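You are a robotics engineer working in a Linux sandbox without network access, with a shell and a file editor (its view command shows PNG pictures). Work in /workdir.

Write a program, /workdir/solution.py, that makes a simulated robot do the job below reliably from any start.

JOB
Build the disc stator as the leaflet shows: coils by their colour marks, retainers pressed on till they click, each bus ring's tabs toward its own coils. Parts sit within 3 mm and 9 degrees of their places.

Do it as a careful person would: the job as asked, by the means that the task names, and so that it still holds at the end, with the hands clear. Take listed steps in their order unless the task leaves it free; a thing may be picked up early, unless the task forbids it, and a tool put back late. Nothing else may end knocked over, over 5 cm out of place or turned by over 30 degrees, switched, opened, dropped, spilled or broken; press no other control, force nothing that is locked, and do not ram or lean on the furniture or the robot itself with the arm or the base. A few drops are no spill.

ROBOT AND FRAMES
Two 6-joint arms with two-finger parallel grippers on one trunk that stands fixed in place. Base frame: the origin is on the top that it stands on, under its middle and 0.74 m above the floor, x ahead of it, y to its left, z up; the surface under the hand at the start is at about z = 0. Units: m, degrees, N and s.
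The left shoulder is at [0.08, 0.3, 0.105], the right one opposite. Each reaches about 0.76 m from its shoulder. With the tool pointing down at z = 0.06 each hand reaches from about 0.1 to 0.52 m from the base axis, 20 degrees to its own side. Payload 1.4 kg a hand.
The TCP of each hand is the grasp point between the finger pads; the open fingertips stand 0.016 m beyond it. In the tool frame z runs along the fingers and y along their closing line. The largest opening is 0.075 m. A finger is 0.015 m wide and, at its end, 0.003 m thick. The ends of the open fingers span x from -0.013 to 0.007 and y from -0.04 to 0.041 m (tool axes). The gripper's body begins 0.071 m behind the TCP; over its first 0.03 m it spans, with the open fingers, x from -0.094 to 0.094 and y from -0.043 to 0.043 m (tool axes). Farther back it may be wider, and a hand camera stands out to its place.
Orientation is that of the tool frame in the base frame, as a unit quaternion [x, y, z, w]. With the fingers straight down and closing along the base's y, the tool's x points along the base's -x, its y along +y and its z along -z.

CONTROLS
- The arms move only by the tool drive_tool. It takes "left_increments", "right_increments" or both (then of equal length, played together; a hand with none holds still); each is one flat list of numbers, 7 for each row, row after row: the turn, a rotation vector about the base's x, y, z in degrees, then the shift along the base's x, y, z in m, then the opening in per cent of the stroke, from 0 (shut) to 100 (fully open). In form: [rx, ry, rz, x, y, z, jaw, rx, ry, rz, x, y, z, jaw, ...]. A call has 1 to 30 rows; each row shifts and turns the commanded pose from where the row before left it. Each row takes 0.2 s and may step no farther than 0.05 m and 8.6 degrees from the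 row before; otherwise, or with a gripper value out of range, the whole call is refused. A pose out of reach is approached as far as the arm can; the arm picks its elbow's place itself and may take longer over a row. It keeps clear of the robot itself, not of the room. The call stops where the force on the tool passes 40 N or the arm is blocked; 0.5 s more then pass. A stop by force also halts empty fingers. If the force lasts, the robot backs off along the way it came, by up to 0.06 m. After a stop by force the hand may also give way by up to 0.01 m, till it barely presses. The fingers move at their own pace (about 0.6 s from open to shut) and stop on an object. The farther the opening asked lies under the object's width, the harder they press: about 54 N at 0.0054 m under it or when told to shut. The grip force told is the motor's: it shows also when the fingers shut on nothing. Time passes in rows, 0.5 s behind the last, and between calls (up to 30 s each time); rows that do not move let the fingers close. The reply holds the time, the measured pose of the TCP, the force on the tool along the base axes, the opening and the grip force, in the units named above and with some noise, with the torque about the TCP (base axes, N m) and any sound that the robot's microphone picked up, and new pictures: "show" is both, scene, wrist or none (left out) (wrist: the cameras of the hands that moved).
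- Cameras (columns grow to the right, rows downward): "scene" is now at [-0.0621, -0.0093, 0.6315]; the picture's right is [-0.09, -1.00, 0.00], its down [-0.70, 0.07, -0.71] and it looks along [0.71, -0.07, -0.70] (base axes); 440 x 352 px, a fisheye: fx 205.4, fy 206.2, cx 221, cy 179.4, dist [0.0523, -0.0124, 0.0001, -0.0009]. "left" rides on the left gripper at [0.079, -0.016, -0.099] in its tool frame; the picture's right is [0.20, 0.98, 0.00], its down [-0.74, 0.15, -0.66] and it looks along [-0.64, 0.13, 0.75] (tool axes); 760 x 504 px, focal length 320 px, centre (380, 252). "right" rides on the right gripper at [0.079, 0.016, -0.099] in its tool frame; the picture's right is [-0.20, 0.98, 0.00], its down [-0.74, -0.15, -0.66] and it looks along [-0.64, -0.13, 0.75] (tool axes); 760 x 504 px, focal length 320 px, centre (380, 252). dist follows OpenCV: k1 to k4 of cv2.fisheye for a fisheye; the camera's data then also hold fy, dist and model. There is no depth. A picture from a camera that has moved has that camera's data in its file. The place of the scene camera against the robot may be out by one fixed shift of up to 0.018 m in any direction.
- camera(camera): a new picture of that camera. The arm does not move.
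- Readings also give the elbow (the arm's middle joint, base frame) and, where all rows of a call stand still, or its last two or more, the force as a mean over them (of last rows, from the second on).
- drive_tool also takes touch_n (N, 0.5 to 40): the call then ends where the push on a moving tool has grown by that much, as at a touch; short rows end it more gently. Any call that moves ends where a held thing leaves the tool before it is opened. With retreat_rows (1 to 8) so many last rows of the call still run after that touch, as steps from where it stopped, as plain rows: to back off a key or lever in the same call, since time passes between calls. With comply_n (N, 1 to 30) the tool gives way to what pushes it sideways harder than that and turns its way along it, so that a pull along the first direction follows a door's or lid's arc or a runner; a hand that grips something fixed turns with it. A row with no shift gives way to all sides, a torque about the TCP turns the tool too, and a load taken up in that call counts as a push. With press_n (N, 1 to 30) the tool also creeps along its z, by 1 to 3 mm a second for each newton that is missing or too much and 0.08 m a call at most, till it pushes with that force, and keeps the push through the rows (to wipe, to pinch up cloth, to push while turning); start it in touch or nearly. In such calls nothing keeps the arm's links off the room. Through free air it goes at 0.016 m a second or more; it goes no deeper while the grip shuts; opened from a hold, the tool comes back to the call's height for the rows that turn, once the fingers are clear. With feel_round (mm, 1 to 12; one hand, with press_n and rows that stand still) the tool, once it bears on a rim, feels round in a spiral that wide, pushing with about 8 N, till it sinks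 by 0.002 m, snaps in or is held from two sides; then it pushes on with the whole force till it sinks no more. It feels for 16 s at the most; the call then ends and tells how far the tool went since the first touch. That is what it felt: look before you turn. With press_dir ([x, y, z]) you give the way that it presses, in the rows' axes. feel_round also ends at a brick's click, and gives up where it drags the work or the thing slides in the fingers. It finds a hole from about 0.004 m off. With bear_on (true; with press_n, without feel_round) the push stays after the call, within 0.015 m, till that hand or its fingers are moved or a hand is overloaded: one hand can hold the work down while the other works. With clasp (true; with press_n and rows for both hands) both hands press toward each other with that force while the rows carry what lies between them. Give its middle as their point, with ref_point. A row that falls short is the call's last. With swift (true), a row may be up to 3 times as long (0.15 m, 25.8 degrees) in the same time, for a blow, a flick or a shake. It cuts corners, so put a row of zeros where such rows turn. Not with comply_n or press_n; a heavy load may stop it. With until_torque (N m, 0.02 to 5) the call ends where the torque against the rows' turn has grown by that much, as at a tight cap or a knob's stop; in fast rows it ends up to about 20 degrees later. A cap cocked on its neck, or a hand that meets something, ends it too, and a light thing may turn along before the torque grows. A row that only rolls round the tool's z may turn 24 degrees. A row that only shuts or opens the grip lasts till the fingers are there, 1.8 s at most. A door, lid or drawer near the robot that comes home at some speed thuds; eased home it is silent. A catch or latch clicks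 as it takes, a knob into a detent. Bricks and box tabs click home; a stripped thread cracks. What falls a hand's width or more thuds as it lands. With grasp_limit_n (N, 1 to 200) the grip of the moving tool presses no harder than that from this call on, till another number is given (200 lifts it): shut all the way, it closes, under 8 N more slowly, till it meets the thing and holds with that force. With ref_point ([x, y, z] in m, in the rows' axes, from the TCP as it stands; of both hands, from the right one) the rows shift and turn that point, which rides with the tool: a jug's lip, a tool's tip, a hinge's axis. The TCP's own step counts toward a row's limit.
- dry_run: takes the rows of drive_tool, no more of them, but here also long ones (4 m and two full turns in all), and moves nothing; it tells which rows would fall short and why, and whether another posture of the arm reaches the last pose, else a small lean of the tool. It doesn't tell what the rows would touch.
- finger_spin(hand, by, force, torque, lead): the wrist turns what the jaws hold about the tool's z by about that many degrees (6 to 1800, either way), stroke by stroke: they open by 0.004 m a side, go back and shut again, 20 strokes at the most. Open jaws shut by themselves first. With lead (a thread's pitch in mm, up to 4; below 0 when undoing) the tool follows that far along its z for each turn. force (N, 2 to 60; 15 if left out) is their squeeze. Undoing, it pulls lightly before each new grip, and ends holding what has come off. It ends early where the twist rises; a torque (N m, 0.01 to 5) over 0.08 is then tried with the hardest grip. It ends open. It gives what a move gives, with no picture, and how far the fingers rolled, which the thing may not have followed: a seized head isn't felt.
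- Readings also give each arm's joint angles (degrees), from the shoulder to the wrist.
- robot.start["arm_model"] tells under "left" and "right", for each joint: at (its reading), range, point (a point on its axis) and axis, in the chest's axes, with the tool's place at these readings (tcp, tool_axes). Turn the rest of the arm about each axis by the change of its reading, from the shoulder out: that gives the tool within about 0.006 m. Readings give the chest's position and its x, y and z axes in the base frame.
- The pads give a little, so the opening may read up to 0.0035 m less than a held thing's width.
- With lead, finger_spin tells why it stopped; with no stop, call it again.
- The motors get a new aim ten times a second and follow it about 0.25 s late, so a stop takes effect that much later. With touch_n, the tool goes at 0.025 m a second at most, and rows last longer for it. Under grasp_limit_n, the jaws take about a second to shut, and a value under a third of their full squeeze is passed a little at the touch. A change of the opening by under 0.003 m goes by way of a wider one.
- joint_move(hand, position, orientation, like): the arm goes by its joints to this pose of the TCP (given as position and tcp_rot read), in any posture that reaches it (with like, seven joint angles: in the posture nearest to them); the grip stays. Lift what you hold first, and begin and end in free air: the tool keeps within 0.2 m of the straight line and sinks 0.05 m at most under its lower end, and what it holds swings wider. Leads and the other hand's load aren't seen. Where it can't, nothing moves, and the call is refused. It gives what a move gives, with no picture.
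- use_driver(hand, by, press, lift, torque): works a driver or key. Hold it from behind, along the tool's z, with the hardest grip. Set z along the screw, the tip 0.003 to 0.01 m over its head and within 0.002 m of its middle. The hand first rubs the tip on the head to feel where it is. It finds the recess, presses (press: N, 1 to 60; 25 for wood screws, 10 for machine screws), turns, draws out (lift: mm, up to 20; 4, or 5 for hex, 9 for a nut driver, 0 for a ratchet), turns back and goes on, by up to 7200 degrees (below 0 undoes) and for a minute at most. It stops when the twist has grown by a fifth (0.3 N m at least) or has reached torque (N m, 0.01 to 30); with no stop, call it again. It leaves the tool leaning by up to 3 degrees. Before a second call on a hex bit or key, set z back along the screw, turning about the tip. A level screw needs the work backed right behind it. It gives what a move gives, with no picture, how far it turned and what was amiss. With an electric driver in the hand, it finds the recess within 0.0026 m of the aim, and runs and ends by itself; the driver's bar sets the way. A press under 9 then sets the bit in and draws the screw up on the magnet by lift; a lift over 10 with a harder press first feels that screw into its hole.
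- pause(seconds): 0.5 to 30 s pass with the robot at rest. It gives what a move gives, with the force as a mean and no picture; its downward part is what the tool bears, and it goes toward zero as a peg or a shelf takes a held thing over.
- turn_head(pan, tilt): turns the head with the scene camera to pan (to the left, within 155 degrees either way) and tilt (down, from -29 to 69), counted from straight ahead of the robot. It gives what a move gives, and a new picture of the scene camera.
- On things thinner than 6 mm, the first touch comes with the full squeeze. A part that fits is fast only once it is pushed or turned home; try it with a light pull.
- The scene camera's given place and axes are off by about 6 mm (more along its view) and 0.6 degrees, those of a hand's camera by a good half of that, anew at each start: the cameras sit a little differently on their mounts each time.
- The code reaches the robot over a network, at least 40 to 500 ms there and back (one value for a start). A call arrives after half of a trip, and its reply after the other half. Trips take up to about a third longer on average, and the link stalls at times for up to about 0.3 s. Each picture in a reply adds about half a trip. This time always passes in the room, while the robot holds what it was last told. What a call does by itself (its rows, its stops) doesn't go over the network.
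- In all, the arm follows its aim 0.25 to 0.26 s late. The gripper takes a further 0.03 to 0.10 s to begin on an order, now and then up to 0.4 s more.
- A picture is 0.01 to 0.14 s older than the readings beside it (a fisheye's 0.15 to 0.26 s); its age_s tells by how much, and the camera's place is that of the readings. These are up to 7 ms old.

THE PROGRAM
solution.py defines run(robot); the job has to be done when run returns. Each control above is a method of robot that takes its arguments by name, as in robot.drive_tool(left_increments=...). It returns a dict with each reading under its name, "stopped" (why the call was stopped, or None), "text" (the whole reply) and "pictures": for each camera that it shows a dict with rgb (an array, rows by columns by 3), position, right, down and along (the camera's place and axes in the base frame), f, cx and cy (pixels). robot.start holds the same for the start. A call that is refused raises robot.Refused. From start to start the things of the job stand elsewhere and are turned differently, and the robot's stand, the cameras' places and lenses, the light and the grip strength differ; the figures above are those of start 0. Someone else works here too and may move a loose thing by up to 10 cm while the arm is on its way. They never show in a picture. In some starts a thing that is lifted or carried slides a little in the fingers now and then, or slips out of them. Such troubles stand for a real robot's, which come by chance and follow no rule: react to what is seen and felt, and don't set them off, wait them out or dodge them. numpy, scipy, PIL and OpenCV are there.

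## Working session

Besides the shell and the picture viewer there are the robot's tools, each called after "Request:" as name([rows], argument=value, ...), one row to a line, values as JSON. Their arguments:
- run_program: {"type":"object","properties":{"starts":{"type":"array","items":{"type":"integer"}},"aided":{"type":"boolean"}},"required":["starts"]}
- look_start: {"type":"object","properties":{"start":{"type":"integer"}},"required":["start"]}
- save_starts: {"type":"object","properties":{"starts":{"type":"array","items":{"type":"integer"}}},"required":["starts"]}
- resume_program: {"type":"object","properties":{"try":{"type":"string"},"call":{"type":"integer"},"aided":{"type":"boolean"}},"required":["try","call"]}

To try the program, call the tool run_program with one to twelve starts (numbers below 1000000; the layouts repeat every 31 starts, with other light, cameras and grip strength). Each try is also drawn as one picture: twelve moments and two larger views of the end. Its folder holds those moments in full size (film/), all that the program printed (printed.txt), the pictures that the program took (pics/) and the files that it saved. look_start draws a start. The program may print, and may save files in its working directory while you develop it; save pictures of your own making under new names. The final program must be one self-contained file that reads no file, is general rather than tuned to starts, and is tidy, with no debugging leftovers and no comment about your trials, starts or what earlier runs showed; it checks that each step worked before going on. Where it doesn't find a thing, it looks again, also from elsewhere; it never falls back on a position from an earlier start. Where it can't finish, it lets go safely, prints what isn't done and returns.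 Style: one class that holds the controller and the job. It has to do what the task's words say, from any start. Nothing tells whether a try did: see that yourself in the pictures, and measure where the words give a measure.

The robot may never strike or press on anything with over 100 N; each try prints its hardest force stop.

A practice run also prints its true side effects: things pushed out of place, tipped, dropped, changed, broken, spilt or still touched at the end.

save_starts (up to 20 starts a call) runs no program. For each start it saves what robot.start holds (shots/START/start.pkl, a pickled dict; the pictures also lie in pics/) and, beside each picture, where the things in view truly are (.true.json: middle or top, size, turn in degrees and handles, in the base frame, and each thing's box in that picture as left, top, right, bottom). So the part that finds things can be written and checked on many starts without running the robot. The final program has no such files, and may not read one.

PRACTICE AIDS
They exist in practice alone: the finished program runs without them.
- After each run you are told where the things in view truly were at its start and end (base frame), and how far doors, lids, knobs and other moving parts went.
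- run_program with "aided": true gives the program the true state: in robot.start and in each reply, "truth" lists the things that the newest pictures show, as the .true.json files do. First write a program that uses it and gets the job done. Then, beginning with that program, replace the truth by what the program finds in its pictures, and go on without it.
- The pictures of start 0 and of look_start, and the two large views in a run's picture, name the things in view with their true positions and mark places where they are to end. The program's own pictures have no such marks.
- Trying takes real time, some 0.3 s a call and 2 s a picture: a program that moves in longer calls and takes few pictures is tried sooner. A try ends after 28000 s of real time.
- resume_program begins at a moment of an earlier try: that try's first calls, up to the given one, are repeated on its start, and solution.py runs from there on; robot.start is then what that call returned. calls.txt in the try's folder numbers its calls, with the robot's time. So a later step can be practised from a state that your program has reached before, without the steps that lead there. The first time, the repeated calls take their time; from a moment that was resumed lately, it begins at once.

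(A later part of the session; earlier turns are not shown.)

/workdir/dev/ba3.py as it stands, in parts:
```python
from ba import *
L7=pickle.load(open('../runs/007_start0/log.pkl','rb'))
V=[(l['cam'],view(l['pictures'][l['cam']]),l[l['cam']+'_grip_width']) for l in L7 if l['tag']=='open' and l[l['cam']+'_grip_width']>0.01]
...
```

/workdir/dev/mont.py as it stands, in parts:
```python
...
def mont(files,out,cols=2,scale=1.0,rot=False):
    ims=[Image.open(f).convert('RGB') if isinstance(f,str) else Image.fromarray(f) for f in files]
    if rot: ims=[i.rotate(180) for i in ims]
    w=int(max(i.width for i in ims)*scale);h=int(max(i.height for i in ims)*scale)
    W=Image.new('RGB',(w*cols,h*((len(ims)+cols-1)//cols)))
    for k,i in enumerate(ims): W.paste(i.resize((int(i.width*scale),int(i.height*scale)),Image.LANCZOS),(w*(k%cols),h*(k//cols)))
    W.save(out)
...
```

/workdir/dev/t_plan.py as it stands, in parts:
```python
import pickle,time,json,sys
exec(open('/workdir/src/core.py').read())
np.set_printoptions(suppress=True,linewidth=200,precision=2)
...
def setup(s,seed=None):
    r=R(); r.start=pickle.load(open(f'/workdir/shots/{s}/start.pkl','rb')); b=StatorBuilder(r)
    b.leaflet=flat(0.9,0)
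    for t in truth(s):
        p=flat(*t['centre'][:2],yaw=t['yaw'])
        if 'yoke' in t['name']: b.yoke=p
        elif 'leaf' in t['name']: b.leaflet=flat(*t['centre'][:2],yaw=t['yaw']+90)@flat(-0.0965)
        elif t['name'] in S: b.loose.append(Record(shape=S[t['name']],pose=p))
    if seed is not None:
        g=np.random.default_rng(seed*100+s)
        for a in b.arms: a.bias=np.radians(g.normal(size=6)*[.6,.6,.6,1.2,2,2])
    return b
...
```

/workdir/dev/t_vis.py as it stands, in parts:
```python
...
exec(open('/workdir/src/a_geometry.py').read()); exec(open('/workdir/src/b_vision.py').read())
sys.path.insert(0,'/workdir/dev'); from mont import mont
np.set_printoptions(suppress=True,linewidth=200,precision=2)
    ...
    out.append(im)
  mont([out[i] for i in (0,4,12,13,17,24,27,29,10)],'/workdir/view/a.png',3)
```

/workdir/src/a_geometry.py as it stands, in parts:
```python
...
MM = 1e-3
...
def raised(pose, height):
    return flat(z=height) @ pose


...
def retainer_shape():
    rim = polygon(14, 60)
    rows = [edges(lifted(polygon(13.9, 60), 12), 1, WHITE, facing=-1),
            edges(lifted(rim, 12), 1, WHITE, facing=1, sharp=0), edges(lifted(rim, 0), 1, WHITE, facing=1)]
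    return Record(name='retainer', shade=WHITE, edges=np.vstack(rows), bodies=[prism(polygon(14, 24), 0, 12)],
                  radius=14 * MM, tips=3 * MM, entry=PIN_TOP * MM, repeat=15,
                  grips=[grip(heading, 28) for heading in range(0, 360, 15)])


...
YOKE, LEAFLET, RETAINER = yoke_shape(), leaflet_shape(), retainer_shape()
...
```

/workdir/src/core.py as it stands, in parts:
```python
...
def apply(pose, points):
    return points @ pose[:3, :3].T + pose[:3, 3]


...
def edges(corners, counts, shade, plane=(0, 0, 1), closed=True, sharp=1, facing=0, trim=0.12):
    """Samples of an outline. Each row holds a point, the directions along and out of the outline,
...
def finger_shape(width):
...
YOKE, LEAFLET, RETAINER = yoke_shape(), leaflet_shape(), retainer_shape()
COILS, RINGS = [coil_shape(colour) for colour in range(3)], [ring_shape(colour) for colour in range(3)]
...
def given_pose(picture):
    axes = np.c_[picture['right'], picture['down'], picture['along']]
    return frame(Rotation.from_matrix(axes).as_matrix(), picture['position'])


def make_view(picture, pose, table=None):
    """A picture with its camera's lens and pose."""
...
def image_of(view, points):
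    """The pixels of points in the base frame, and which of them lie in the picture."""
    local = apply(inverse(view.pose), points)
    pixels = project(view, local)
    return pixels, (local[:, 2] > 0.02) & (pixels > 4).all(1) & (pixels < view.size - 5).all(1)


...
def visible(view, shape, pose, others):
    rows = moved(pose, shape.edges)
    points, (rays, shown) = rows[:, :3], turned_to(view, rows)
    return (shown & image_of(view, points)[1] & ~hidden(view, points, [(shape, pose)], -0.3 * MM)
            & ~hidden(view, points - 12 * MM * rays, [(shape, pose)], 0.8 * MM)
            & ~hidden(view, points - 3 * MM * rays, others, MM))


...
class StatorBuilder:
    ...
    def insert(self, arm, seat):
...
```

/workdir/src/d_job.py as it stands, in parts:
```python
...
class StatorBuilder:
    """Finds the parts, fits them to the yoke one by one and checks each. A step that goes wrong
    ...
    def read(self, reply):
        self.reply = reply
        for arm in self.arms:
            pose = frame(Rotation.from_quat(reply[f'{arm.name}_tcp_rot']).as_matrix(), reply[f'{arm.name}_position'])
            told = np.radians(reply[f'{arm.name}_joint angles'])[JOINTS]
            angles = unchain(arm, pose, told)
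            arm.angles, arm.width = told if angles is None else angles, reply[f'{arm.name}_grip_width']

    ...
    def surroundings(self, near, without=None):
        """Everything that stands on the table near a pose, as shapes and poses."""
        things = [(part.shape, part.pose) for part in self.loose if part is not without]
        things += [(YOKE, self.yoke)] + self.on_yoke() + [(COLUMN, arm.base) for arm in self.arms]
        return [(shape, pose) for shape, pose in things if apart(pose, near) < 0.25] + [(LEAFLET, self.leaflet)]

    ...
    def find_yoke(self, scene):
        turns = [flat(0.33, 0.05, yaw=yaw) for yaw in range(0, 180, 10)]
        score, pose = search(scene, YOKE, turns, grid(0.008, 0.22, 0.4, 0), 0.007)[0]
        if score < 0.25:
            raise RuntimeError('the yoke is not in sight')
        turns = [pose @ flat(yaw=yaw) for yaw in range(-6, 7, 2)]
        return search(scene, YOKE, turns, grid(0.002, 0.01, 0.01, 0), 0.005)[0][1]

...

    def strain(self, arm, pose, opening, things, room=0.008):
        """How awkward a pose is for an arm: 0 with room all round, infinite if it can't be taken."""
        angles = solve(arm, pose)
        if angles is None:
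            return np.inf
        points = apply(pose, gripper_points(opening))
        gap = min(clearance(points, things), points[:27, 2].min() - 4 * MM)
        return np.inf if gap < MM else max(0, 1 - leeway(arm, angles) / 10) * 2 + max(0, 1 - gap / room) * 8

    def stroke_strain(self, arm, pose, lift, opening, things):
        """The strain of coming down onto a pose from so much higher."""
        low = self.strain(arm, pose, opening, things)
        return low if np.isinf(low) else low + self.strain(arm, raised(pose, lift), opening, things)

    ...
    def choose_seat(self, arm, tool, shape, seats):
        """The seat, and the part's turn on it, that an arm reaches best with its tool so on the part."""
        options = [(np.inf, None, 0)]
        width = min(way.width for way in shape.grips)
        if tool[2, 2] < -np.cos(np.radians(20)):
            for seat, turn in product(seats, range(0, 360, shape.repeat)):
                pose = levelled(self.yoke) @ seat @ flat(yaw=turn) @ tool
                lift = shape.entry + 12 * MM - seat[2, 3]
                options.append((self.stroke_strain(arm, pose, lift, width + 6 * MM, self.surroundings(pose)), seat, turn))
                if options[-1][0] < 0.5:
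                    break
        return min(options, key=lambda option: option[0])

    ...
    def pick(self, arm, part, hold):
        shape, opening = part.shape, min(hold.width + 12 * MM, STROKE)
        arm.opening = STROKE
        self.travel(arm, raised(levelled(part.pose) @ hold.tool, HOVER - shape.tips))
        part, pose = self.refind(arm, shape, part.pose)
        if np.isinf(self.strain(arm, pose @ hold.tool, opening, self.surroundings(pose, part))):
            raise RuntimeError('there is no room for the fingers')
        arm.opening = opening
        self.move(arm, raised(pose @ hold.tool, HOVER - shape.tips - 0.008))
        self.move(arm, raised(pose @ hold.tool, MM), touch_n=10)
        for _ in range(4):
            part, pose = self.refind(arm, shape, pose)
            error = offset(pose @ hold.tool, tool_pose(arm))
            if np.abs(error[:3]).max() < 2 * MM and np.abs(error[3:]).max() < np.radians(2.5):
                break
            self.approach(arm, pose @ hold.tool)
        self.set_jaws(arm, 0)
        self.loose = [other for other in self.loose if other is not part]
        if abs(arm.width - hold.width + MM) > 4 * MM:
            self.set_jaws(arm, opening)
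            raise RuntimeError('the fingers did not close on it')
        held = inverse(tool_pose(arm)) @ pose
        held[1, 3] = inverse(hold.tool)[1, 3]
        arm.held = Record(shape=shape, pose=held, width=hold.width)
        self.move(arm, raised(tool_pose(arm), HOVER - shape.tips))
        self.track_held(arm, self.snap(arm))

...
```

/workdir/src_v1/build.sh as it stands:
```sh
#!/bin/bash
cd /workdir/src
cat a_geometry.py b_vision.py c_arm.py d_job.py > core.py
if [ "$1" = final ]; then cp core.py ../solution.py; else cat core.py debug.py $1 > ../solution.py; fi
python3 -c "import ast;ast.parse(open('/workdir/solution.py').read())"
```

```bash
cd /workdir/src; python3 - <<'EOF'
p='d_job.py'; s=open(p).read()
s=s.replace('''    def stroke_strain(self, arm, pose, lift, opening, things):
        """The strain of coming down onto a pose from so much higher."""
        low = self.strain(arm, pose, opening, things)
        return low if np.isinf(low) else low + self.strain(arm, raised(pose, lift), opening, things)''','''    def stroke_strain(self, arm, pose, lift, opening, things, room=0.008):
        """The strain of coming down onto a pose from so much higher."""
        low = self.strain(arm, pose, opening, things, room)
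        return low if np.isinf(low) else low + self.strain(arm, raised(pose, lift), opening, things, room)''')
s=s.replace('''                options.append((self.stroke_strain(arm, pose, lift, width + 6 * MM, self.surroundings(pose)), seat, turn))
''','''                cost = self.stroke_strain(arm, pose, lift, width + 6 * MM, self.surroundings(pose), 2.8 * MM)
                options.append((cost, seat, turn))
''')
s=s.replace("def strain(self, arm, pose, opening, things, room=0.008):","def strain(self, arm, pose, opening, things, room):")
s=s.replace("self.surroundings(pose, part))):\n            raise","self.surroundings(pose, part), MM)):\n            raise")
open(p,'w').write(s)
p='a_geometry.py'; s=open(p).read()
s=s.replace("radius=14 * MM, tips=3 * MM","radius=14 * MM, tips=4 * MM")
open(p,'w').write(s)
p='../dev/t_plan.py'; s=open(p).read()
s=s.replace("    if seed is not None:","    if b.yoke is None:\n        p=r.start['pictures']['scene']; b.yoke=b.find_yoke(make_view(p,given_pose(p)))\n    if seed is not None:")
open(p,'w').write(s)
EOF
cat > exp_a.py <<'EOF'

_init = StatorBuilder.__init__
def _init2(self, robot):
    _init(self, robot)
    self.steps = [(self.steps[0][0], self.steps[0][1][:1]), (RETAINER, self.steps[3][1][:2])] + self.steps[4:]
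StatorBuilder.__init__ = _init2
EOF
./build.sh exp_a.py; cd ..; (python3 dev/t_plan.py > dev/plan.txt 2>&1 &) ; sleep 200; cat dev/plan.txt
```

```text
0 l l>l |l |l l |l l r r r>l r>l |r12 |r |l12 | 7s
1 l l24>l |l l |l l |l l l r r r>l |r |r |r>l | 5s
2 l l |l l-15 |l |l l l r r r>l |r |r |l24>l | 5s
3 l l-15(6) |l l12 |l |l l l l r l |r>l |r>l |r>l | 4s
4 l l>l |l l12 |l l |l l r r l r>l |r |r |r>l | 9s
5 l l |l l-30(19)>l |l |l l l r r r>l |r |r |r>l | 5s
6 l l12 |l l-15 |l |l l l l l r |r>l |r |l | 2s
7 l |l l |l l>l |l l l l l l-15 |r>l |r>l |l12 | 2s
8 l l |l l |l l |l l l r r l-15 |r |r |r>l | 5s
9 l l>l |l l |l l |l l r r l-15 r>l |r |r-30>l |r>l | 7s
10 l l |l l |l l-30>l |l l l l l r>l |r12 |r |r>l | 3s
11 l l |l l |l l>l |l l l r r12 r>l |r>l |r>l |l | 8s
12 l l-30>l |l l |l l |l l l l l r[5] |r43(10)>l |r>l |r>l | 4s
13 l l>l |l l43(11)>l |l l12 |l l l l l l |l-15 |r>l |l | 2s
14 l l |l l-15 |l l-30>l |l l l r r r>l |r |r |r12 | 5s
15 l l |l l |l |l l r r l-15 r>l |r |r |r-15>l | 8s
16 l l |l l |l l>l |l l l l l |r>l |r>l |l-15(8) | 2s
17 l l24>l |l l12 |l |l l l l l l |r12 |r>l |l12 | 2s
18 l l |l l |l |l l l l r r |r>l |r |r>l | 3s
19 l l-15 |l l |l l |l r r r l-15 r>l |r |r |r>l | 14s
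20 l l-15(6) |l |l l |l l l l l l-15 |r>l |r>l |r-15>l | 2s
21 l l |l12 |l l |l l l l r r |r |r |l-15 | 3s
22 l l>l |l l |l l |l l l r r r>l |r34(9)>l |r |r>l | 5s
23 l l |l l12 |l l |l l l l l r12 |r>l |r>l |l | 2s
24 l l ||l l |l l l l l l-15 |r>l |r>l |r-15>l | 3s
25 l l |l l-15 |l l>l |l l l r r r>l |r |r |r>l | 5s
26 l l-30(6)>l |l l24>l |l l>l |l l r r l-15 r>l |r |r |l | 7s
27 l l>l |l l |l l>l |l l l l r r>l |r |r |r>l | 5s
28 l l |l l12(9)>l |l l |l l r r r>l r>l |r |r |l12 | 7s
29 l l12 |l l |l l |l l l l r r |r>l |r |r-15>l | 3s
30 l l |l l12 |l |l l l r r l24>l |r |r |l12 | 8s
```

Request:
run_program(starts=[0,6])

```text
start 0: the program ran to its end; ended at 987 s after 471 calls; force stops 0; side effects: none; picture: runs/012_start0/film.png
truly, at the start (base frame, m): red coil middle [0.279, 0.255, 0.016], turned -112.0 degrees; blue coil middle [0.295, 0.453, 0.016], turned -147.0 degrees; blue coil middle [0.404, 0.217, 0.016], turned -14.0 degrees; red coil middle [0.487, 0.355, 0.016], turned -97.0 degrees; yellow coil middle [0.399, 0.371, 0.016], turned -2.0 degrees; red bus ring middle [0.536, -0.26, 0.004], turned 101.0 degrees; yellow bus ring middle [0.337, -0.374, 0.004], turned 71.0 degrees; blue bus ring middle [0.193, -0.174, 0.004], turned -128.0 degrees; coil retainer middle [0.187, 0.02, 0.006], turned 146.0 degrees; coil retainer middle [0.394, -0.1, 0.006], turned -157.0 degrees; coil retainer middle [0.26, -0.099, 0.006], turned 152.0 degrees; coil retainer middle [0.383, -0.152, 0.006], turned -175.0 degrees; coil retainer middle [0.491, -0.116, 0.006], turned -172.0 degrees; coil retainer middle [0.312, -0.204, 0.006], turned -123.0 degrees; stator yoke middle [0.32, 0.08, 0.034], turned -90.0 degrees; leaflet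 middle [0.648, 0.08, 0.133], turned -86.0 degrees
truly, at the end (base frame, m): red coil middle [0.166, 0.042, 0.016], turned -68.0 degrees; yellow coil middle [0.148, 0.343, 0.016], turned 110.0 degrees; blue coil middle [0.295, 0.453, 0.016], turned -147.0 degrees; blue coil middle [0.404, 0.217, 0.016], turned -14.0 degrees; red coil middle [0.152, 0.031, 0.04], turned -75.0 degrees; yellow coil middle [0.399, 0.371, 0.016], turned -2.0 degrees; red bus ring middle [0.536, -0.26, 0.004], turned 101.0 degrees; yellow bus ring middle [0.337, -0.374, 0.004], turned 71.0 degrees; blue bus ring middle [0.193, -0.174, 0.004], turned -128.0 degrees; coil retainer middle [0.19, 0.016, 0.006], turned 145.0 degrees; coil retainer middle [0.394, -0.1, 0.006], turned -157.0 degrees; coil retainer middle [0.26, -0.099, 0.006], turned 152.0 degrees; coil retainer middle [0.383, -0.152, 0.006], turned -175.0 degrees; coil retainer middle [0.312, -0.204, 0.006], turned -123.0 degrees; stator yoke middle [0.32, 0.08, 0.034], turned -90.0 degrees
 look [ 190.3 -190.8    0.    40.     0. ]
#390 look [  89.6 -132.7    0.    80.     0. ]
Trying the red coil again: no red coil is found.
survey
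  #394 look [382.8 839.3   0.    0.    0. ]
  #396 look [171.5  39.6   0.    0.    0. ]
  #398 look [197.   15.7   0.    0.    0. ]
  #400 look [ 269.1 -558.1    0.     0.     0. ]
leaflet [567.2  71.8   0.    5.5   0. ] 
    yellow coil[399.  376.    1.4  -1.4   0.3] 
    blue coil[ 290.1  455.7    0.2 -148.     0.4] 
    yellow coil[147.  346.8   1.5 110.2   0.5] 
    blue coil[405.4 219.1   0.2 -13.6   0.2] 
    red bus ring[ 541.7 -257.9   -1.4  101.9    0.3] 
    yellow bus ring[ 342.9 -373.6    0.8   71.8    0.4] 
    blue bus ring[ 197.7 -173.     1.    52.1    0.2] 
    retainer[ 494.3 -113.5   -0.3   -0.4    0.2] 
    retainer[265.5 -96.9   0.5  -2.2   0.2] 
    retainer[ 393.1 -100.7   -0.3   -4.3    0.3] 
    retainer[ 389.6 -148.8    0.6    1.2    0.3] 
    retainer[ 319.3 -202.7    0.4    3.8    0.7]
#403 look [289.9 492.7   0.   40.    0. ]
#406 look [360.1 299.9   0.    0.    0. ]
#408 look [137.7 589.7   0.   75.    0. ]
#410 look [289.9 107.1   0.  -40.    0. ]
#412 look [112.2   4.5   0.  -80.    0. ]
#414 look [404.8 589.2   0.   40.    0. ]
#416 look [510.1 299.9   0.    0.    0. ]
#418 look [176.6 734.6   0.   75.    0. ]
#420 look [404.8  10.6   0.  -40.    0. ]
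#422 look [ 138.2 -143.3    0.   -80.     0. ]
#425 look [190.3 409.2   0.   40.    0. ]
#428 look [230.1 299.9   0.    0.    0. ]
#430 look [104.1 464.1   0.   75.    0. ]
#432 look [190.3 190.6   0.  -40.    0. ]
#434 look [ 89.6 132.5   0.  -80.    0. ]
#436 look [ 289.9 -492.9    0.   -40.     0. ]
#439 look [ 360.1 -300.1    0.     0.     0. ]
#441 look [ 137.7 -589.9    0.   -75.     0. ]
#443 look [ 289.9 -107.3    0.    40.     0. ]
#445 look [112.2  -4.7   0.   80.    0. ]
#447 look [ 404.8 -589.4    0.   -40.     0. ]
#449 look [ 510.1 -300.1    0.     0.     0. ]
#451 look [ 176.6 -734.8    0.   -75.     0. ]
#453 look [404.8 -10.8   0.   40.    0. ]
#455 look [138.2 143.1   0.   80.    0. ]
#458 look [ 190.3 -409.4    0.   -40.     0. ]
#461 look [ 230.1 -300.1    0.     0.     0. ]
#463 look [ 104.1 -464.3    0.   -75.     0. ]
#465 look [ 190.3 -190.8    0.    40.     0. ]
#467 look [  89.6 -132.7    0.    80.     0. ]
Trying the red coil again: no red coil is found.
Stopped: a red coil could not be fitted.
Not fitted: 1 x red coil, 2 x retainer, 1 x red bus ring, 1 x yellow bus ring, 1 x blue bus ring
cpu 35 real 1483

start 6: the program ran to its end; ended at 197 s after 105 calls; force stops 0; side effects: coil retainer is still touched; picture: runs/012_start6/film.png
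truly, at the start (base frame, m): red coil middle [0.289, 0.229, 0.016], turned -42.0 degrees; yellow coil middle [0.194, 0.348, 0.016], turned 104.0 degrees; blue coil middle [0.347, 0.316, 0.016], turned -142.0 degrees; red coil middle [0.529, 0.35, 0.016], turned 92.0 degrees; yellow coil middle [0.366, 0.42, 0.016], turned -141.0 degrees; red bus ring middle [0.319, -0.209, 0.004], turned -126.0 degrees; yellow bus ring middle [0.251, -0.352, 0.004], turned 6.0 degrees; blue bus ring middle [0.096, -0.084, 0.004], turned -155.0 degrees; coil retainer middle [0.134, 0.004, 0.006], turned -104.0 degrees; coil retainer middle [0.171, -0.101, 0.006], turned -173.0 degrees; coil retainer middle [0.244, -0.047, 0.006], turned -72.0 degrees; coil retainer middle [0.306, -0.135, 0.006], turned -62.0 degrees; coil retainer middle [0.398, 0.031, 0.006], turned -67.0 degrees; coil retainer middle [0.306, -0.058, 0.006], turned 57.0 degrees; stator yoke middle [0.27, 0.08, 0.034], turned -90.0 degrees; leaflet middle [0.592, 0.008, 0.133], turned -93.0 degrees
truly, at the end (base frame, m): red coil middle [0.27, 0.131, 0.026], turned 90.0 degrees; yellow coil middle [0.194, 0.348, 0.016], turned 104.0 degrees; blue coil middle [0.217, 0.459, 0.016], turned -150.0 degrees; blue coil middle [0.347, 0.316, 0.016], turned -142.0 degrees; red coil middle [0.529, 0.35, 0.016], turned 92.0 degrees; yellow coil middle [0.366, 0.42, 0.016], turned -141.0 degrees; red bus ring middle [0.319, -0.209, 0.004], turned -126.0 degrees; yellow bus ring middle [0.251, -0.352, 0.004], turned 6.0 degrees; blue bus ring middle [0.096, -0.084, 0.004], turned -155.0 degrees; coil retainer middle [0.295, 0.459, 0.006], turned -67.0 degrees; coil retainer middle [0.171, -0.101, 0.006], turned -173.0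 degrees; coil retainer middle [0.228, 0.436, 0.114], turned -32.0 degrees; coil retainer middle [0.306, -0.135, 0.006], turned -62.0 degrees; coil retainer middle [0.398, 0.031, 0.006], turned -67.0 degrees; coil retainer middle [0.306, -0.058, 0.006], turned 57.0 degrees; stator yoke middle [0.27, 0.08, 0.034], turned -90.0 degrees
.11  0.15  0.  ]
  #64 held [-0.08  0.17  0.18  0.11  0.18  0.01] 0.90 69 w 0.0321
     yoke [264.5  80.2  -0.2  89.8   0. ] 0.99 205 ERR [ 0.27  0.58 25.27  0.03  0.33  0.02]
  #65 {'touch_n': 6} F [0.1, 0.1, 0.0] z 0.0386 w 0.0321 stopped in row 12 (left hand): the force on the tool changed by as much as was asked; the commanded pose now lies on the row's line, as far along as the tool got
  #66 held [ 0.05 -0.3  -0.03 -0.39 -0.14  0.17] 0.91 70 w 0.0321
     yoke [263.2  79.5  -0.1  89.5   0. ] 1.00 235 ERR [ 0.13  0.45  0.04 -0.23  0.3   0.26]
     yoke [264.2  79.8   0.   89.6   0. ] 1.00 271 
  #69 CHECK 0.78 [-0.1   0.21 -0.28 -0.29  0.79 -0.03]
Fitted a red coil.
#69 t=129.3 choose left retainer [130.3   4.6   0.   -1.2   0.1] pitch 0 w 0.028 cost 0.0 cpu 0.1
  #71 refind [128.4   3.2   0.9  -1.2   0.1] tool [127.7   7.3  63.7 178.6   0.4]
  #73 {'touch_n': 10} F [0.0, 1.2, 0.9] z 0.0216 w 0.04 
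  #74 refind [127.5   3.9   0.9  -1.2   0.2] tool [126.7   2.8  22.9 178.8   0.3]
  #77 held [ 4.18  1.29 -6.57  0.52 -1.91  0.11] 0.62 38 w 0.0266
#77 insert left seat [ 51.2   0.   34.3 120.    0. ] held [ -4.3  -0.9  28.5 179.8   2.3]
Trying the retainer again: it is not seen in the fingers.
#79 set down
  spot [290.  460.    0.   35.1   0. ] cpu 0.1
  #81 held [-0.04  0.03  0.07  0.05  0.06 -0.  ] 0.37 23 w 0.0266
  #82 {'touch_n': 8} F [-1.5, -0.3, 0.1] z 0.0364 w 0.0266 
  #83 {'touch_n': 4} F [-0.4, 0.5, 0.4] z 0.023 w 0.0266 
#86 t=162.8 choose left retainer [288.7 457.8   0.2   3.4   0.2] pitch 0 w 0.028 cost 0.0 cpu 0.1
  #88 refind [288.8 458.4   0.6   3.4   0.1] tool [ 287.3  456.4   63.7 -176.1    0.4]
  #90 {'touch_n': 10} F [0.7, -0.7, 0.6] z 0.0205 w 0.0396 
Trying the retainer again: it is no longer where it stood.
#91 t=169.9 choose left retainer [239.1 -46.7   0.1   0.    0.2] pitch 0 w 0.028 cost 0.0 cpu 0.1
  #93 refind [238.  -48.2   1.    0.    0.2] tool [237.7 -44.7  60.7 179.4   0.4]
  #95 {'touch_n': 10} F [1.2, 0.6, 0.8] z 0.0213 w 0.0397 
  #96 refind [236.8 -48.4   0.9  -0.    0.3] tool [236.5 -48.8  22.8 180.    0.2]
  #99 held [ 0.07 -0.06 -0.15  0.05 -0.42 -0.  ] 0.67 29 w 0.0267
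#99 insert left seat [ 51.2   0.   34.3 180.    0. ] held [  -0.1   -0.    21.2 -179.8    0.6]
Trying the retainer again: it is not seen in the fingers.
#101 set down
  spot [290.  460.    0.   34.6   0. ] cpu 0.1
Stopped: it is not seen in the fingers.
Not fitted: 2 x retainer, 1 x red bus ring, 1 x yellow bus ring, 1 x blue bus ring
cpu 9 real 337
```

```bash
cd /workdir; grep -n "" runs/012_start0/printed.txt | sed -n 38,100p | cut -c1-190; cat dev/mont.py; ls runs/012_start0/pics | head -5; ls dev
```

```text
38:    blue bus ring[ 197.3 -174.     0.2   52.4    0.2]
39:#47 t=93.1 choose left red coil [ 279.8  259.3    1.1 -112.5    0.1] pitch 0 w 0.033 cost 0.0 cpu 0.1
40:Trying the red coil again: it is no longer where it stood.
41:#50 t=98.9 choose left red coil [ 227.9  197.1    0.9 -123.8    0.2] pitch 0 w 0.033 cost 0.0 cpu 0.1
42:  #52 refind [ 228.8  197.     1.3 -123.8    0.2] tool [227.  196.8  61.5 145.5   0.2]
43:  #54 {'touch_n': 10} F [-0.2, -0.2, 0.3] z 0.026 w 0.0452 
44:  #55 refind [ 227.9  196.6    1.5 -123.7    0.2] tool [228.3 196.7  27.6 146.5   0.1]
45:  #58 held [-0.01 -0.06  0.03 -0.06  0.05 -0.37] 0.80 59 w 0.0325
46:#58 set down
47:  spot [170.   40.    0.  -67.4   0. ] cpu 0.1
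48:  #60 held [ 0.01 -0.09  0.04 -0.2  -0.   -0.04] 0.92 68 w 0.0325
49:  #61 {'touch_n': 8} F [0.8, -2.2, 1.4] z 0.0413 w 0.0325 stopped in row 6 (left hand): the force on the tool changed by as much as was asked; the commanded pose now lies on the row's lin
50:  #62 {'touch_n': 4} F [0.4, -0.4, 0.5] z 0.0413 w 0.0325 stopped in row 3 (left hand): the force on the tool changed by as much as was asked; the commanded pose now lies on the row's lin
51:#65 t=121.1 choose left red coil [483.3 359.8  -0.3 -96.6   0.7] pitch 0 w 0.033 cost 1.0 cpu 0.0
52:  #67 refind [487.2 360.8   1.5 -96.5   0.4] tool [478.8 360.1  61.7 173.9   0.2]
53:  #69 {'touch_n': 10} F [1.9, 0.6, 0.1] z 0.0268 w 0.0448 
54:  #70 refind [487.1 360.    2.  -96.8   0.4] tool [485.5 360.9  28.4 173.2   0.4]
55:  #73 held [-0.03  1.14  1.02 -0.04  0.11 -0.07] 0.81 59 w 0.0324
56:#73 set down
57:  spot [170.   40.    0.  -67.1   0. ] cpu 0.1
58:  #75 held [-0.06 -0.13  0.22  0.09  0.24 -0.07] 0.92 66 w 0.0324
59:  #76 {'touch_n': 8} F [-1.0, 1.2, -0.6] z 0.0646 w 0.0324 stopped in row 3 (left hand): the force on the tool changed by as much as was asked; the commanded pose now lies on the row's li
60:  #77 {'touch_n': 4} F [0.1, 0.7, 0.6] z 0.0645 w 0.0324 stopped in row 3 (left hand): the force on the tool changed by as much as was asked; the commanded pose now lies on the row's line
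61:survey
62:  #82 look [378.1 838.4   0.    0.    0. ]
63:  #84 look [171.5  39.6   0.    0.    0. ]
64:  #86 look [197.   15.9   0.    0.    0. ]
65:  #88 look [584.8 -13.5   0.    0.    0. ]
66:  #91 look [ 383.4 -148.1    0.     0.     0. ]
67:  #93 look [ 270.6 -559.     0.     0.     0. ]
68:leaflet [556.9  72.3   0.    5.2   0. ] 
69:    yellow coil[398.2 375.6   1.7  -1.5   0.4] 
70:    blue coil[ 295.1  457.5    2.5 -147.     0.3] 
71:    yellow coil[147.  346.8   1.5 110.2   0.5] 
72:    blue coil[404.6 221.2  -0.4 -14.5   0.1] 
73:    retainer[ 319.1 -202.5    0.6    2.4    0.3] 
74:    red bus ring[ 540.3 -259.4   -0.6  101.6    0.2] 
75:    retainer[ 492.7 -115.9   -1.1    2.9    0.1] 
76:    yellow bus ring[ 344.8 -373.2    0.1   71.6    0.2] 
77:    blue bus ring[ 197.3 -174.     0.2   52.4    0.2] 
78:    retainer[265.6 -96.3   0.6   5.2   0.3] 
79:    retainer[ 387.  -152.5   -0.3   -3.3    0.5] 
80:    retainer[ 396.9 -101.    -0.3   -4.4    0.2]
81:#95 look [289.9 492.7   0.   40.    0. ]
82:#98 look [360.1 299.9   0.    0.    0. ]
83:#100 look [137.7 589.7   0.   75.    0. ]
84:#102 look [289.9 107.1   0.  -40.    0. ]
85:#104 look [112.2   4.5   0.  -80.    0. ]
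86:#106 look [404.8 589.2   0.   40.    0. ]
87:#108 look [510.1 299.9   0.    0.    0. ]
88:#110 look [176.6 734.6   0.   75.    0. ]
89:#112 look [404.8  10.6   0.  -40.    0. ]
90:#114 look [ 138.2 -143.3    0.   -80.     0. ]
91:#117 look [190.3 409.2   0.   40.    0. ]
92:#120 look [230.1 299.9   0.    0.    0. ]
93:#122 look [104.1 464.1   0.   75.    0. ]
94:#124 look [190.3 190.6   0.  -40.    0. ]
95:#126 look [ 89.6 132.5   0.  -80.    0. ]
96:#128 look [ 289.9 -492.9    0.   -40.     0. ]
97:#131 look [ 360.1 -300.1    0.     0.     0. ]
98:#133 look [ 137.7 -589.9    0.   -75.     0. ]
99:#135 look [ 289.9 -107.3    0.    40.     0. ]
100:#137 look [112.2  -4.7   0.   80.    0. ]
import sys
from PIL import Image
def mont(files,out,cols=2,scale=1.0,rot=False):
    ims=[Image.open(f).convert('RGB') if isinstance(f,str) else Image.fromarray(f) for f in files]
    if rot: ims=[i.rotate(180) for i in ims]
    w=int(max(i.width for i in ims)*scale);h=int(max(i.height for i in ims)*scale)
    W=Image.new('RGB',(w*cols,h*((len(ims)+cols-1)//cols)))
    for k,i in enumerate(ims): W.paste(i.resize((int(i.width*scale),int(i.height*scale)),Image.LANCZOS),(w*(k%cols),h*(k//cols)))
    W.save(out)
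if __name__=='__main__':
    mont(sys.argv[5:],sys.argv[1],int(sys.argv[2]),float(sys.argv[3]),int(sys.argv[4]))
000_left.json
000_left.png
000_right.json
000_right.png
000_scene.json
X0.pkl
ba.py
ba2.py
ba3.py
base.py
fing.py
fing2.py
geo.py
kin.pkl
kin.py
kin2.py
lay.py
leaf.py
mont.py
plan.txt
reach.py
sweep.py
sweep2.py
t_cam.py
t_plan.py
t_vis.py
vis0.py
yk.pkl
yk.py
```

View /workdir/runs/012_start0/film.png

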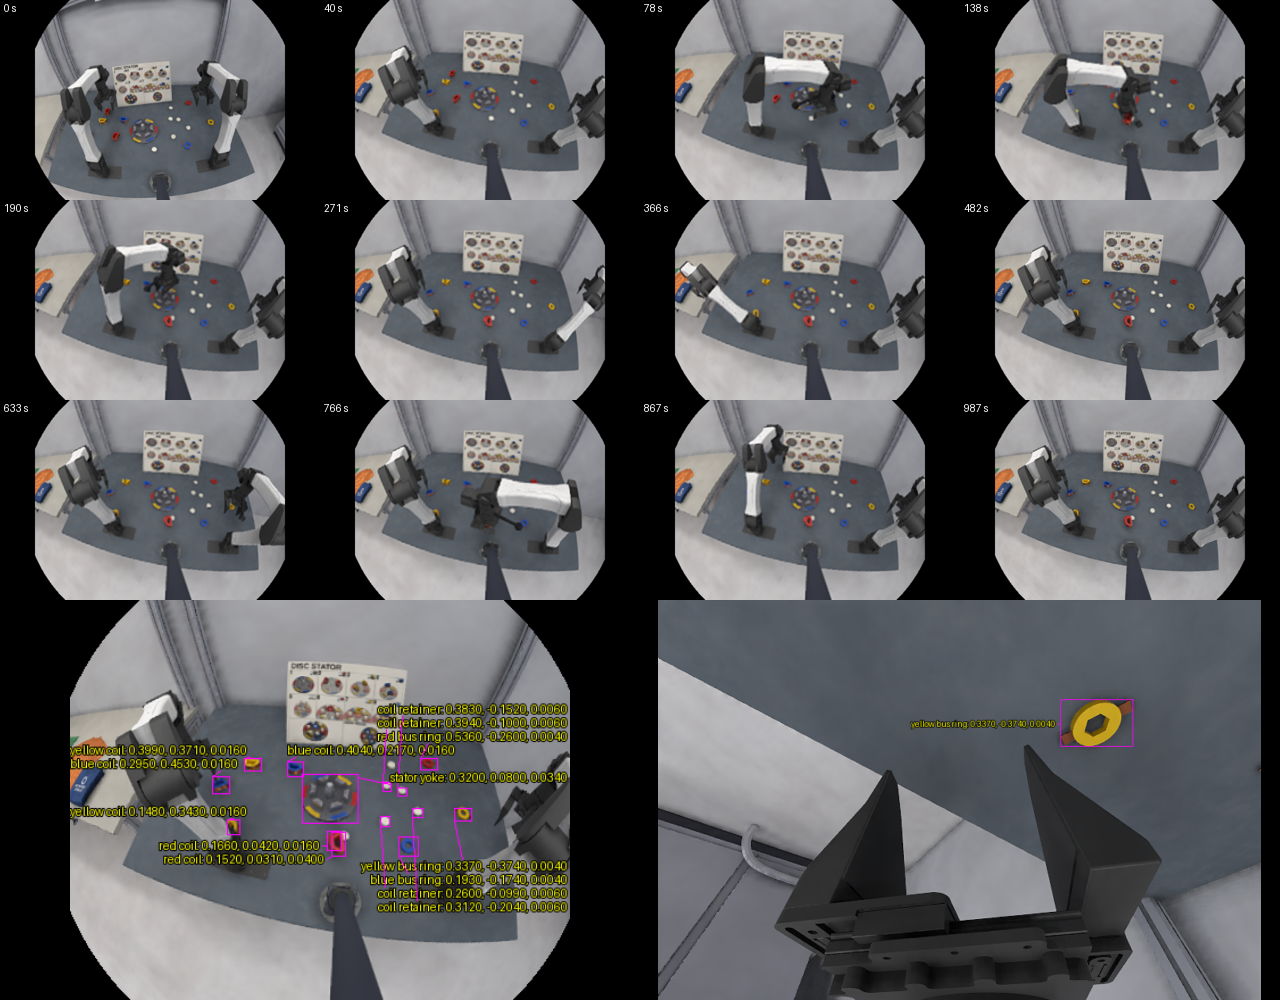

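```bash
cd /workdir; cat > dev/show.py <<'EOF'
import sys,pickle,json,glob,os
exec(open('/workdir/src/core.py').read())
sys.path.insert(0,'/workdir/dev'); from mont import mont
from PIL import Image
np.set_printoptions(suppress=True,linewidth=200,precision=2)
SH={x.name:x for x in COILS+RINGS+[RETAINER]}; SH['yoke']=YOKE; SH['leaflet']=LEAFLET
def load(run):
    d=glob.glob(f'/workdir/runs/{run}*')[0]; L=pickle.load(open(d+'/log.pkl','rb'))
    files={h:sorted(f for f in glob.glob(f'{d}/pics/*_{h}.json') if not os.path.basename(f).startswith('000') and 'true' not in f) for h in('left','right')}
    for h in files:
        E=[e for e in L if e['hand']==h]
        for e,f in zip(E,files[h][len(files[h])-len(E):]): e['file']=f[:-5]
    return {e['n']:e for e in L}
def view_of(e):
    j=json.load(open(e['file']+'.json')); j['rgb']=np.array(Image.open(e['file']+'.png').convert('RGB'))
    return make_view(j,e['pose'],e['table'])
def crop(v,centre,half,size,draw=()):
    c=image_of(v,centre[None])[0][0] if len(centre)==3 else np.array(centre); k=size/(2*half)
    M=np.array([[k,0,size/2-k*c[0]],[0,k,size/2-k*c[1]]]); im=cv2.warpAffine(v.rgb.astype(np.uint8),M,(size,size),flags=cv2.INTER_CUBIC)
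    for sh,po,col,*o in draw:
        m=visible(v,sh,po,o[0] if o else [])
        if m.any():
            for u in image_of(v,apply(po,sh.edges[m,:3]))[0]: cv2.circle(im,tuple(((u-c)*k*4+size*2).round().astype(int)),5,col,-1,cv2.LINE_AA,2)
    return im
if __name__=='__main__':
    L=load(sys.argv[1]); half=int(sys.argv[2]); out=[]
    for n in sys.argv[3:]:
        plain=n.endswith('p'); e=L[int(n.strip('p'))]; v=view_of(e); F=[(finger_shape(e['width']),e['tool'])]
        print(n,[(a,round(s,2),c) for a,_,_,s,c in e['log'] if a!='leaflet'])
        dr=[] if plain else [(SH[a],q,(0,255,0) if s>.65 else (255,0,255),F) for a,p,q,s,c in e['log'] if a in SH]
        im=crop(v,apply(e['tool'],np.array([0,0,0.02])),half,400,dr); cv2.putText(im,n,(5,20),0,.7,(255,255,255),2); out.append(im)
    mont(out,'/workdir/view/a.png',min(len(out),3 if len(out) in(5,6,9) else 4))
EOF
python3 dev/show.py 012_start6 70 74 77 79 81 91 99 101 103
```

```text
74 [('retainer', 0.67, 54), ('blue bus ring', 0.99, 114), ('retainer', 0.68, 57)]
77 [('retainer', 0.52, 31), ('retainer', 0.48, 22), ('retainer', 0.44, 15), ('retainer', 0.62, 38)]
79 [('retainer', 0.48, 29), ('retainer', 0.34, 12), ('retainer', 0.2, 9), ('retainer', 0.14, 7)]
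81 [('retainer', 0.61, 37), ('retainer', 0.45, 20), ('retainer', 0.34, 11), ('retainer', 0.37, 23)]
91 [('blue coil', 0.88, 63), ('retainer', 0.33, 27), ('retainer', 0.24, 20)]
99 [('retainer', 0.59, 38), ('retainer', 0.42, 14), ('retainer', 0.55, 30), ('retainer', 0.67, 29)]
101 [('retainer', 0.39, 25), ('retainer', 0.43, 26), ('retainer', 0.4, 25), ('retainer', 0.42, 26)]
103 [('retainer', 0.45, 29), ('retainer', 0.31, 10), ('retainer', 0.14, 8), ('retainer', 0.11, 7)]
```

View /workdir/view/a.png

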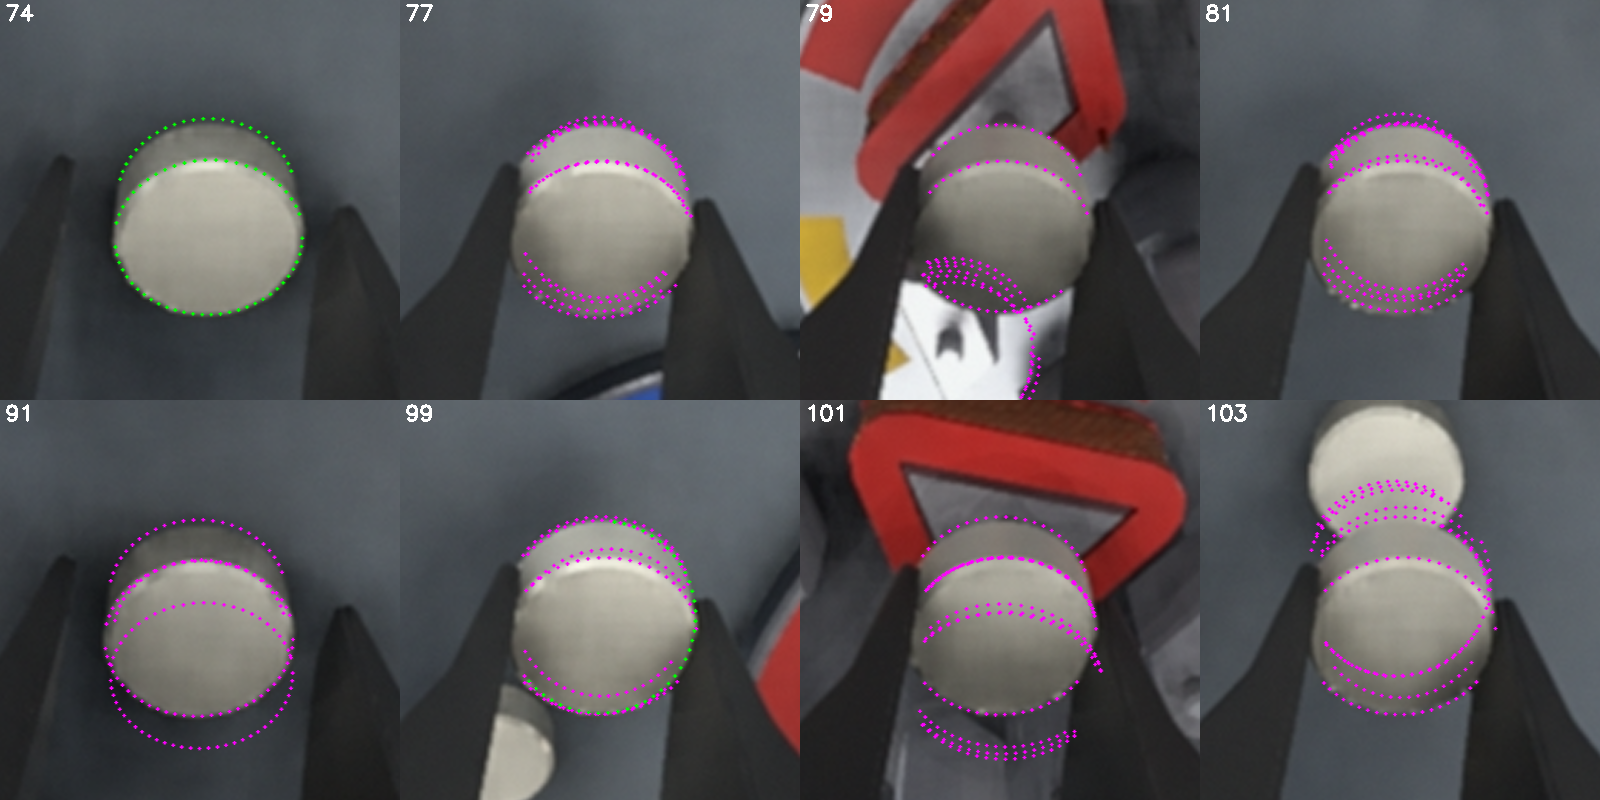

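```bash
cd /workdir; cat > dev/t_col.py <<'EOF'
import sys; sys.path.insert(0,'/workdir/dev')
from show import *
L=load('012_start6'); out=[]
for n in (74,79,91,101,99,103):
    e=L[n]; v=view_of(e); rgb=cv2.GaussianBlur(v.rgb,(0,0),0.7)+2
    rel=rgb/v.table
    w=np.log(rel[...,0]/rel[...,2]); 
    im=cv2.applyColorMap(np.clip(w/0.5*255,0,255).astype(np.uint8),cv2.COLORMAP_JET)[...,::-1]
    v2=Record(**vars(v)); v2.rgb=im
    out.append(crop(v2,apply(e['tool'],np.array([0,0,0.02])),110,400))
print(v.table)
mont(out,'/workdir/view/a.png',3)
T=[]
for s in range(31):
    st=pickle.load(open(f'/workdir/shots/{s}/start.pkl','rb'))
    for h in('left','right','scene'):
        p=st['pictures'][h]; T.append(make_view(p,given_pose(p)).table)
T=np.array(T); print(T.min(0),T.max(0)); r=T[:,0]/T[:,2]; print(np.sort(r)); print(np.sort(T[:,1]/T[:,2]))
EOF
python3 dev/t_col.py
```

```text
[ 93.56 100.44 106.  ]
[58.91 63.28 69.47] [112.14 117.97 140.34]
[0.68 0.74 0.74 0.75 0.75 0.76 0.76 0.76 0.77 0.77 0.77 0.77 0.78 0.79 0.79 0.79 0.79 0.8  0.8  0.81 0.81 0.81 0.81 0.82 0.83 0.83 0.83 0.83 0.83 0.83 0.84 0.84 0.84 0.84 0.85 0.85 0.85 0.85 0.85
 0.85 0.86 0.86 0.86 0.86 0.87 0.87 0.87 0.87 0.87 0.87 0.87 0.87 0.87 0.88 0.88 0.88 0.88 0.88 0.88 0.88 0.88 0.89 0.89 0.89 0.89 0.89 0.89 0.9  0.9  0.91 0.91 0.91 0.91 0.91 0.91 0.92 0.92 0.92
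 0.92 0.92 0.92 0.92 0.93 0.93 0.93 0.93 0.94 0.95 0.95 0.96 0.97 0.98 0.98]
[0.81 0.82 0.83 0.84 0.84 0.84 0.84 0.85 0.85 0.86 0.86 0.86 0.86 0.87 0.87 0.87 0.87 0.87 0.88 0.88 0.88 0.88 0.88 0.88 0.88 0.89 0.89 0.89 0.89 0.89 0.9  0.9  0.9  0.9  0.9  0.9  0.9  0.9  0.9
 0.9  0.91 0.91 0.91 0.91 0.91 0.91 0.91 0.91 0.91 0.91 0.91 0.91 0.91 0.92 0.92 0.92 0.92 0.92 0.92 0.92 0.92 0.92 0.93 0.93 0.93 0.93 0.93 0.93 0.93 0.93 0.93 0.93 0.93 0.93 0.94 0.94 0.94 0.94
 0.94 0.94 0.94 0.94 0.94 0.95 0.95 0.95 0.95 0.95 0.96 0.96 0.97 0.98 0.99]
```

View /workdir/view/a.png

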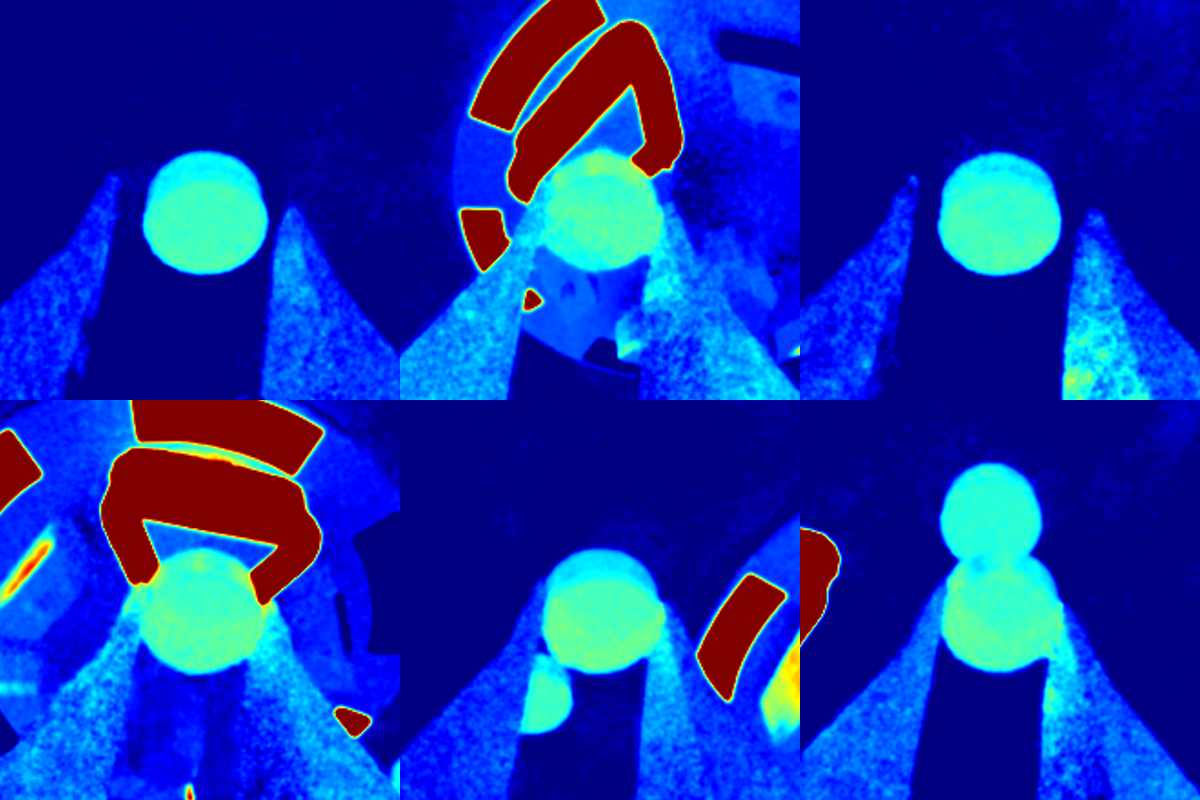

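```bash
cd /workdir; cat > dev/t_col.py <<'EOF'
import sys; sys.path.insert(0,'/workdir/dev')
from show import *
for s in range(31):
    st=pickle.load(open(f'/workdir/shots/{s}/start.pkl','rb')); msg=''
    for h in('left','right','scene'):
        p=st['pictures'][h]; v=make_view(p,given_pose(p)); rel=(v.rgb+2)/v.table; w=np.log(rel[...,0]/rel[...,2]); W=[];B=[];A=[];Y=[]
        for t in json.load(open(f'/workdir/shots/{s}/pics/000_{h}.true.json'))['things']:
            if 'retainer' in t['name']:
                l,tp,r,b=[int(x) for x in t['box']]; sub=rel[max(tp-3,0):b+3,max(l-3,0):r+3]; 
                if sub.size==0: continue
                m=sub[...,1]>max(1.35,np.percentile(sub[...,1],85)*0.9); ww=w[max(tp-3,0):b+3,max(l-3,0):r+3]
                if m.sum()>5: W.append(np.median(ww[m])); B.append(np.median(sub[...,1][m])); A.append(np.percentile(ww,20))
        if W: msg+=' %s w %.2f-%.2f b %.1f around %.2f |'%(h[0],min(W),max(W),np.median(B),np.median(A))
    print(s,msg)
EOF
python3 dev/t_col.py
```

```text
Traceback (most recent call last):
  File "/workdir/dev/t_col.py", line 9, in <module>
    l,tp,r,b=[int(x) for x in t['box']]; sub=rel[max(tp-3,0):b+3,max(l-3,0):r+3];
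                              ~^^^^^^^
KeyError: 'box'
```

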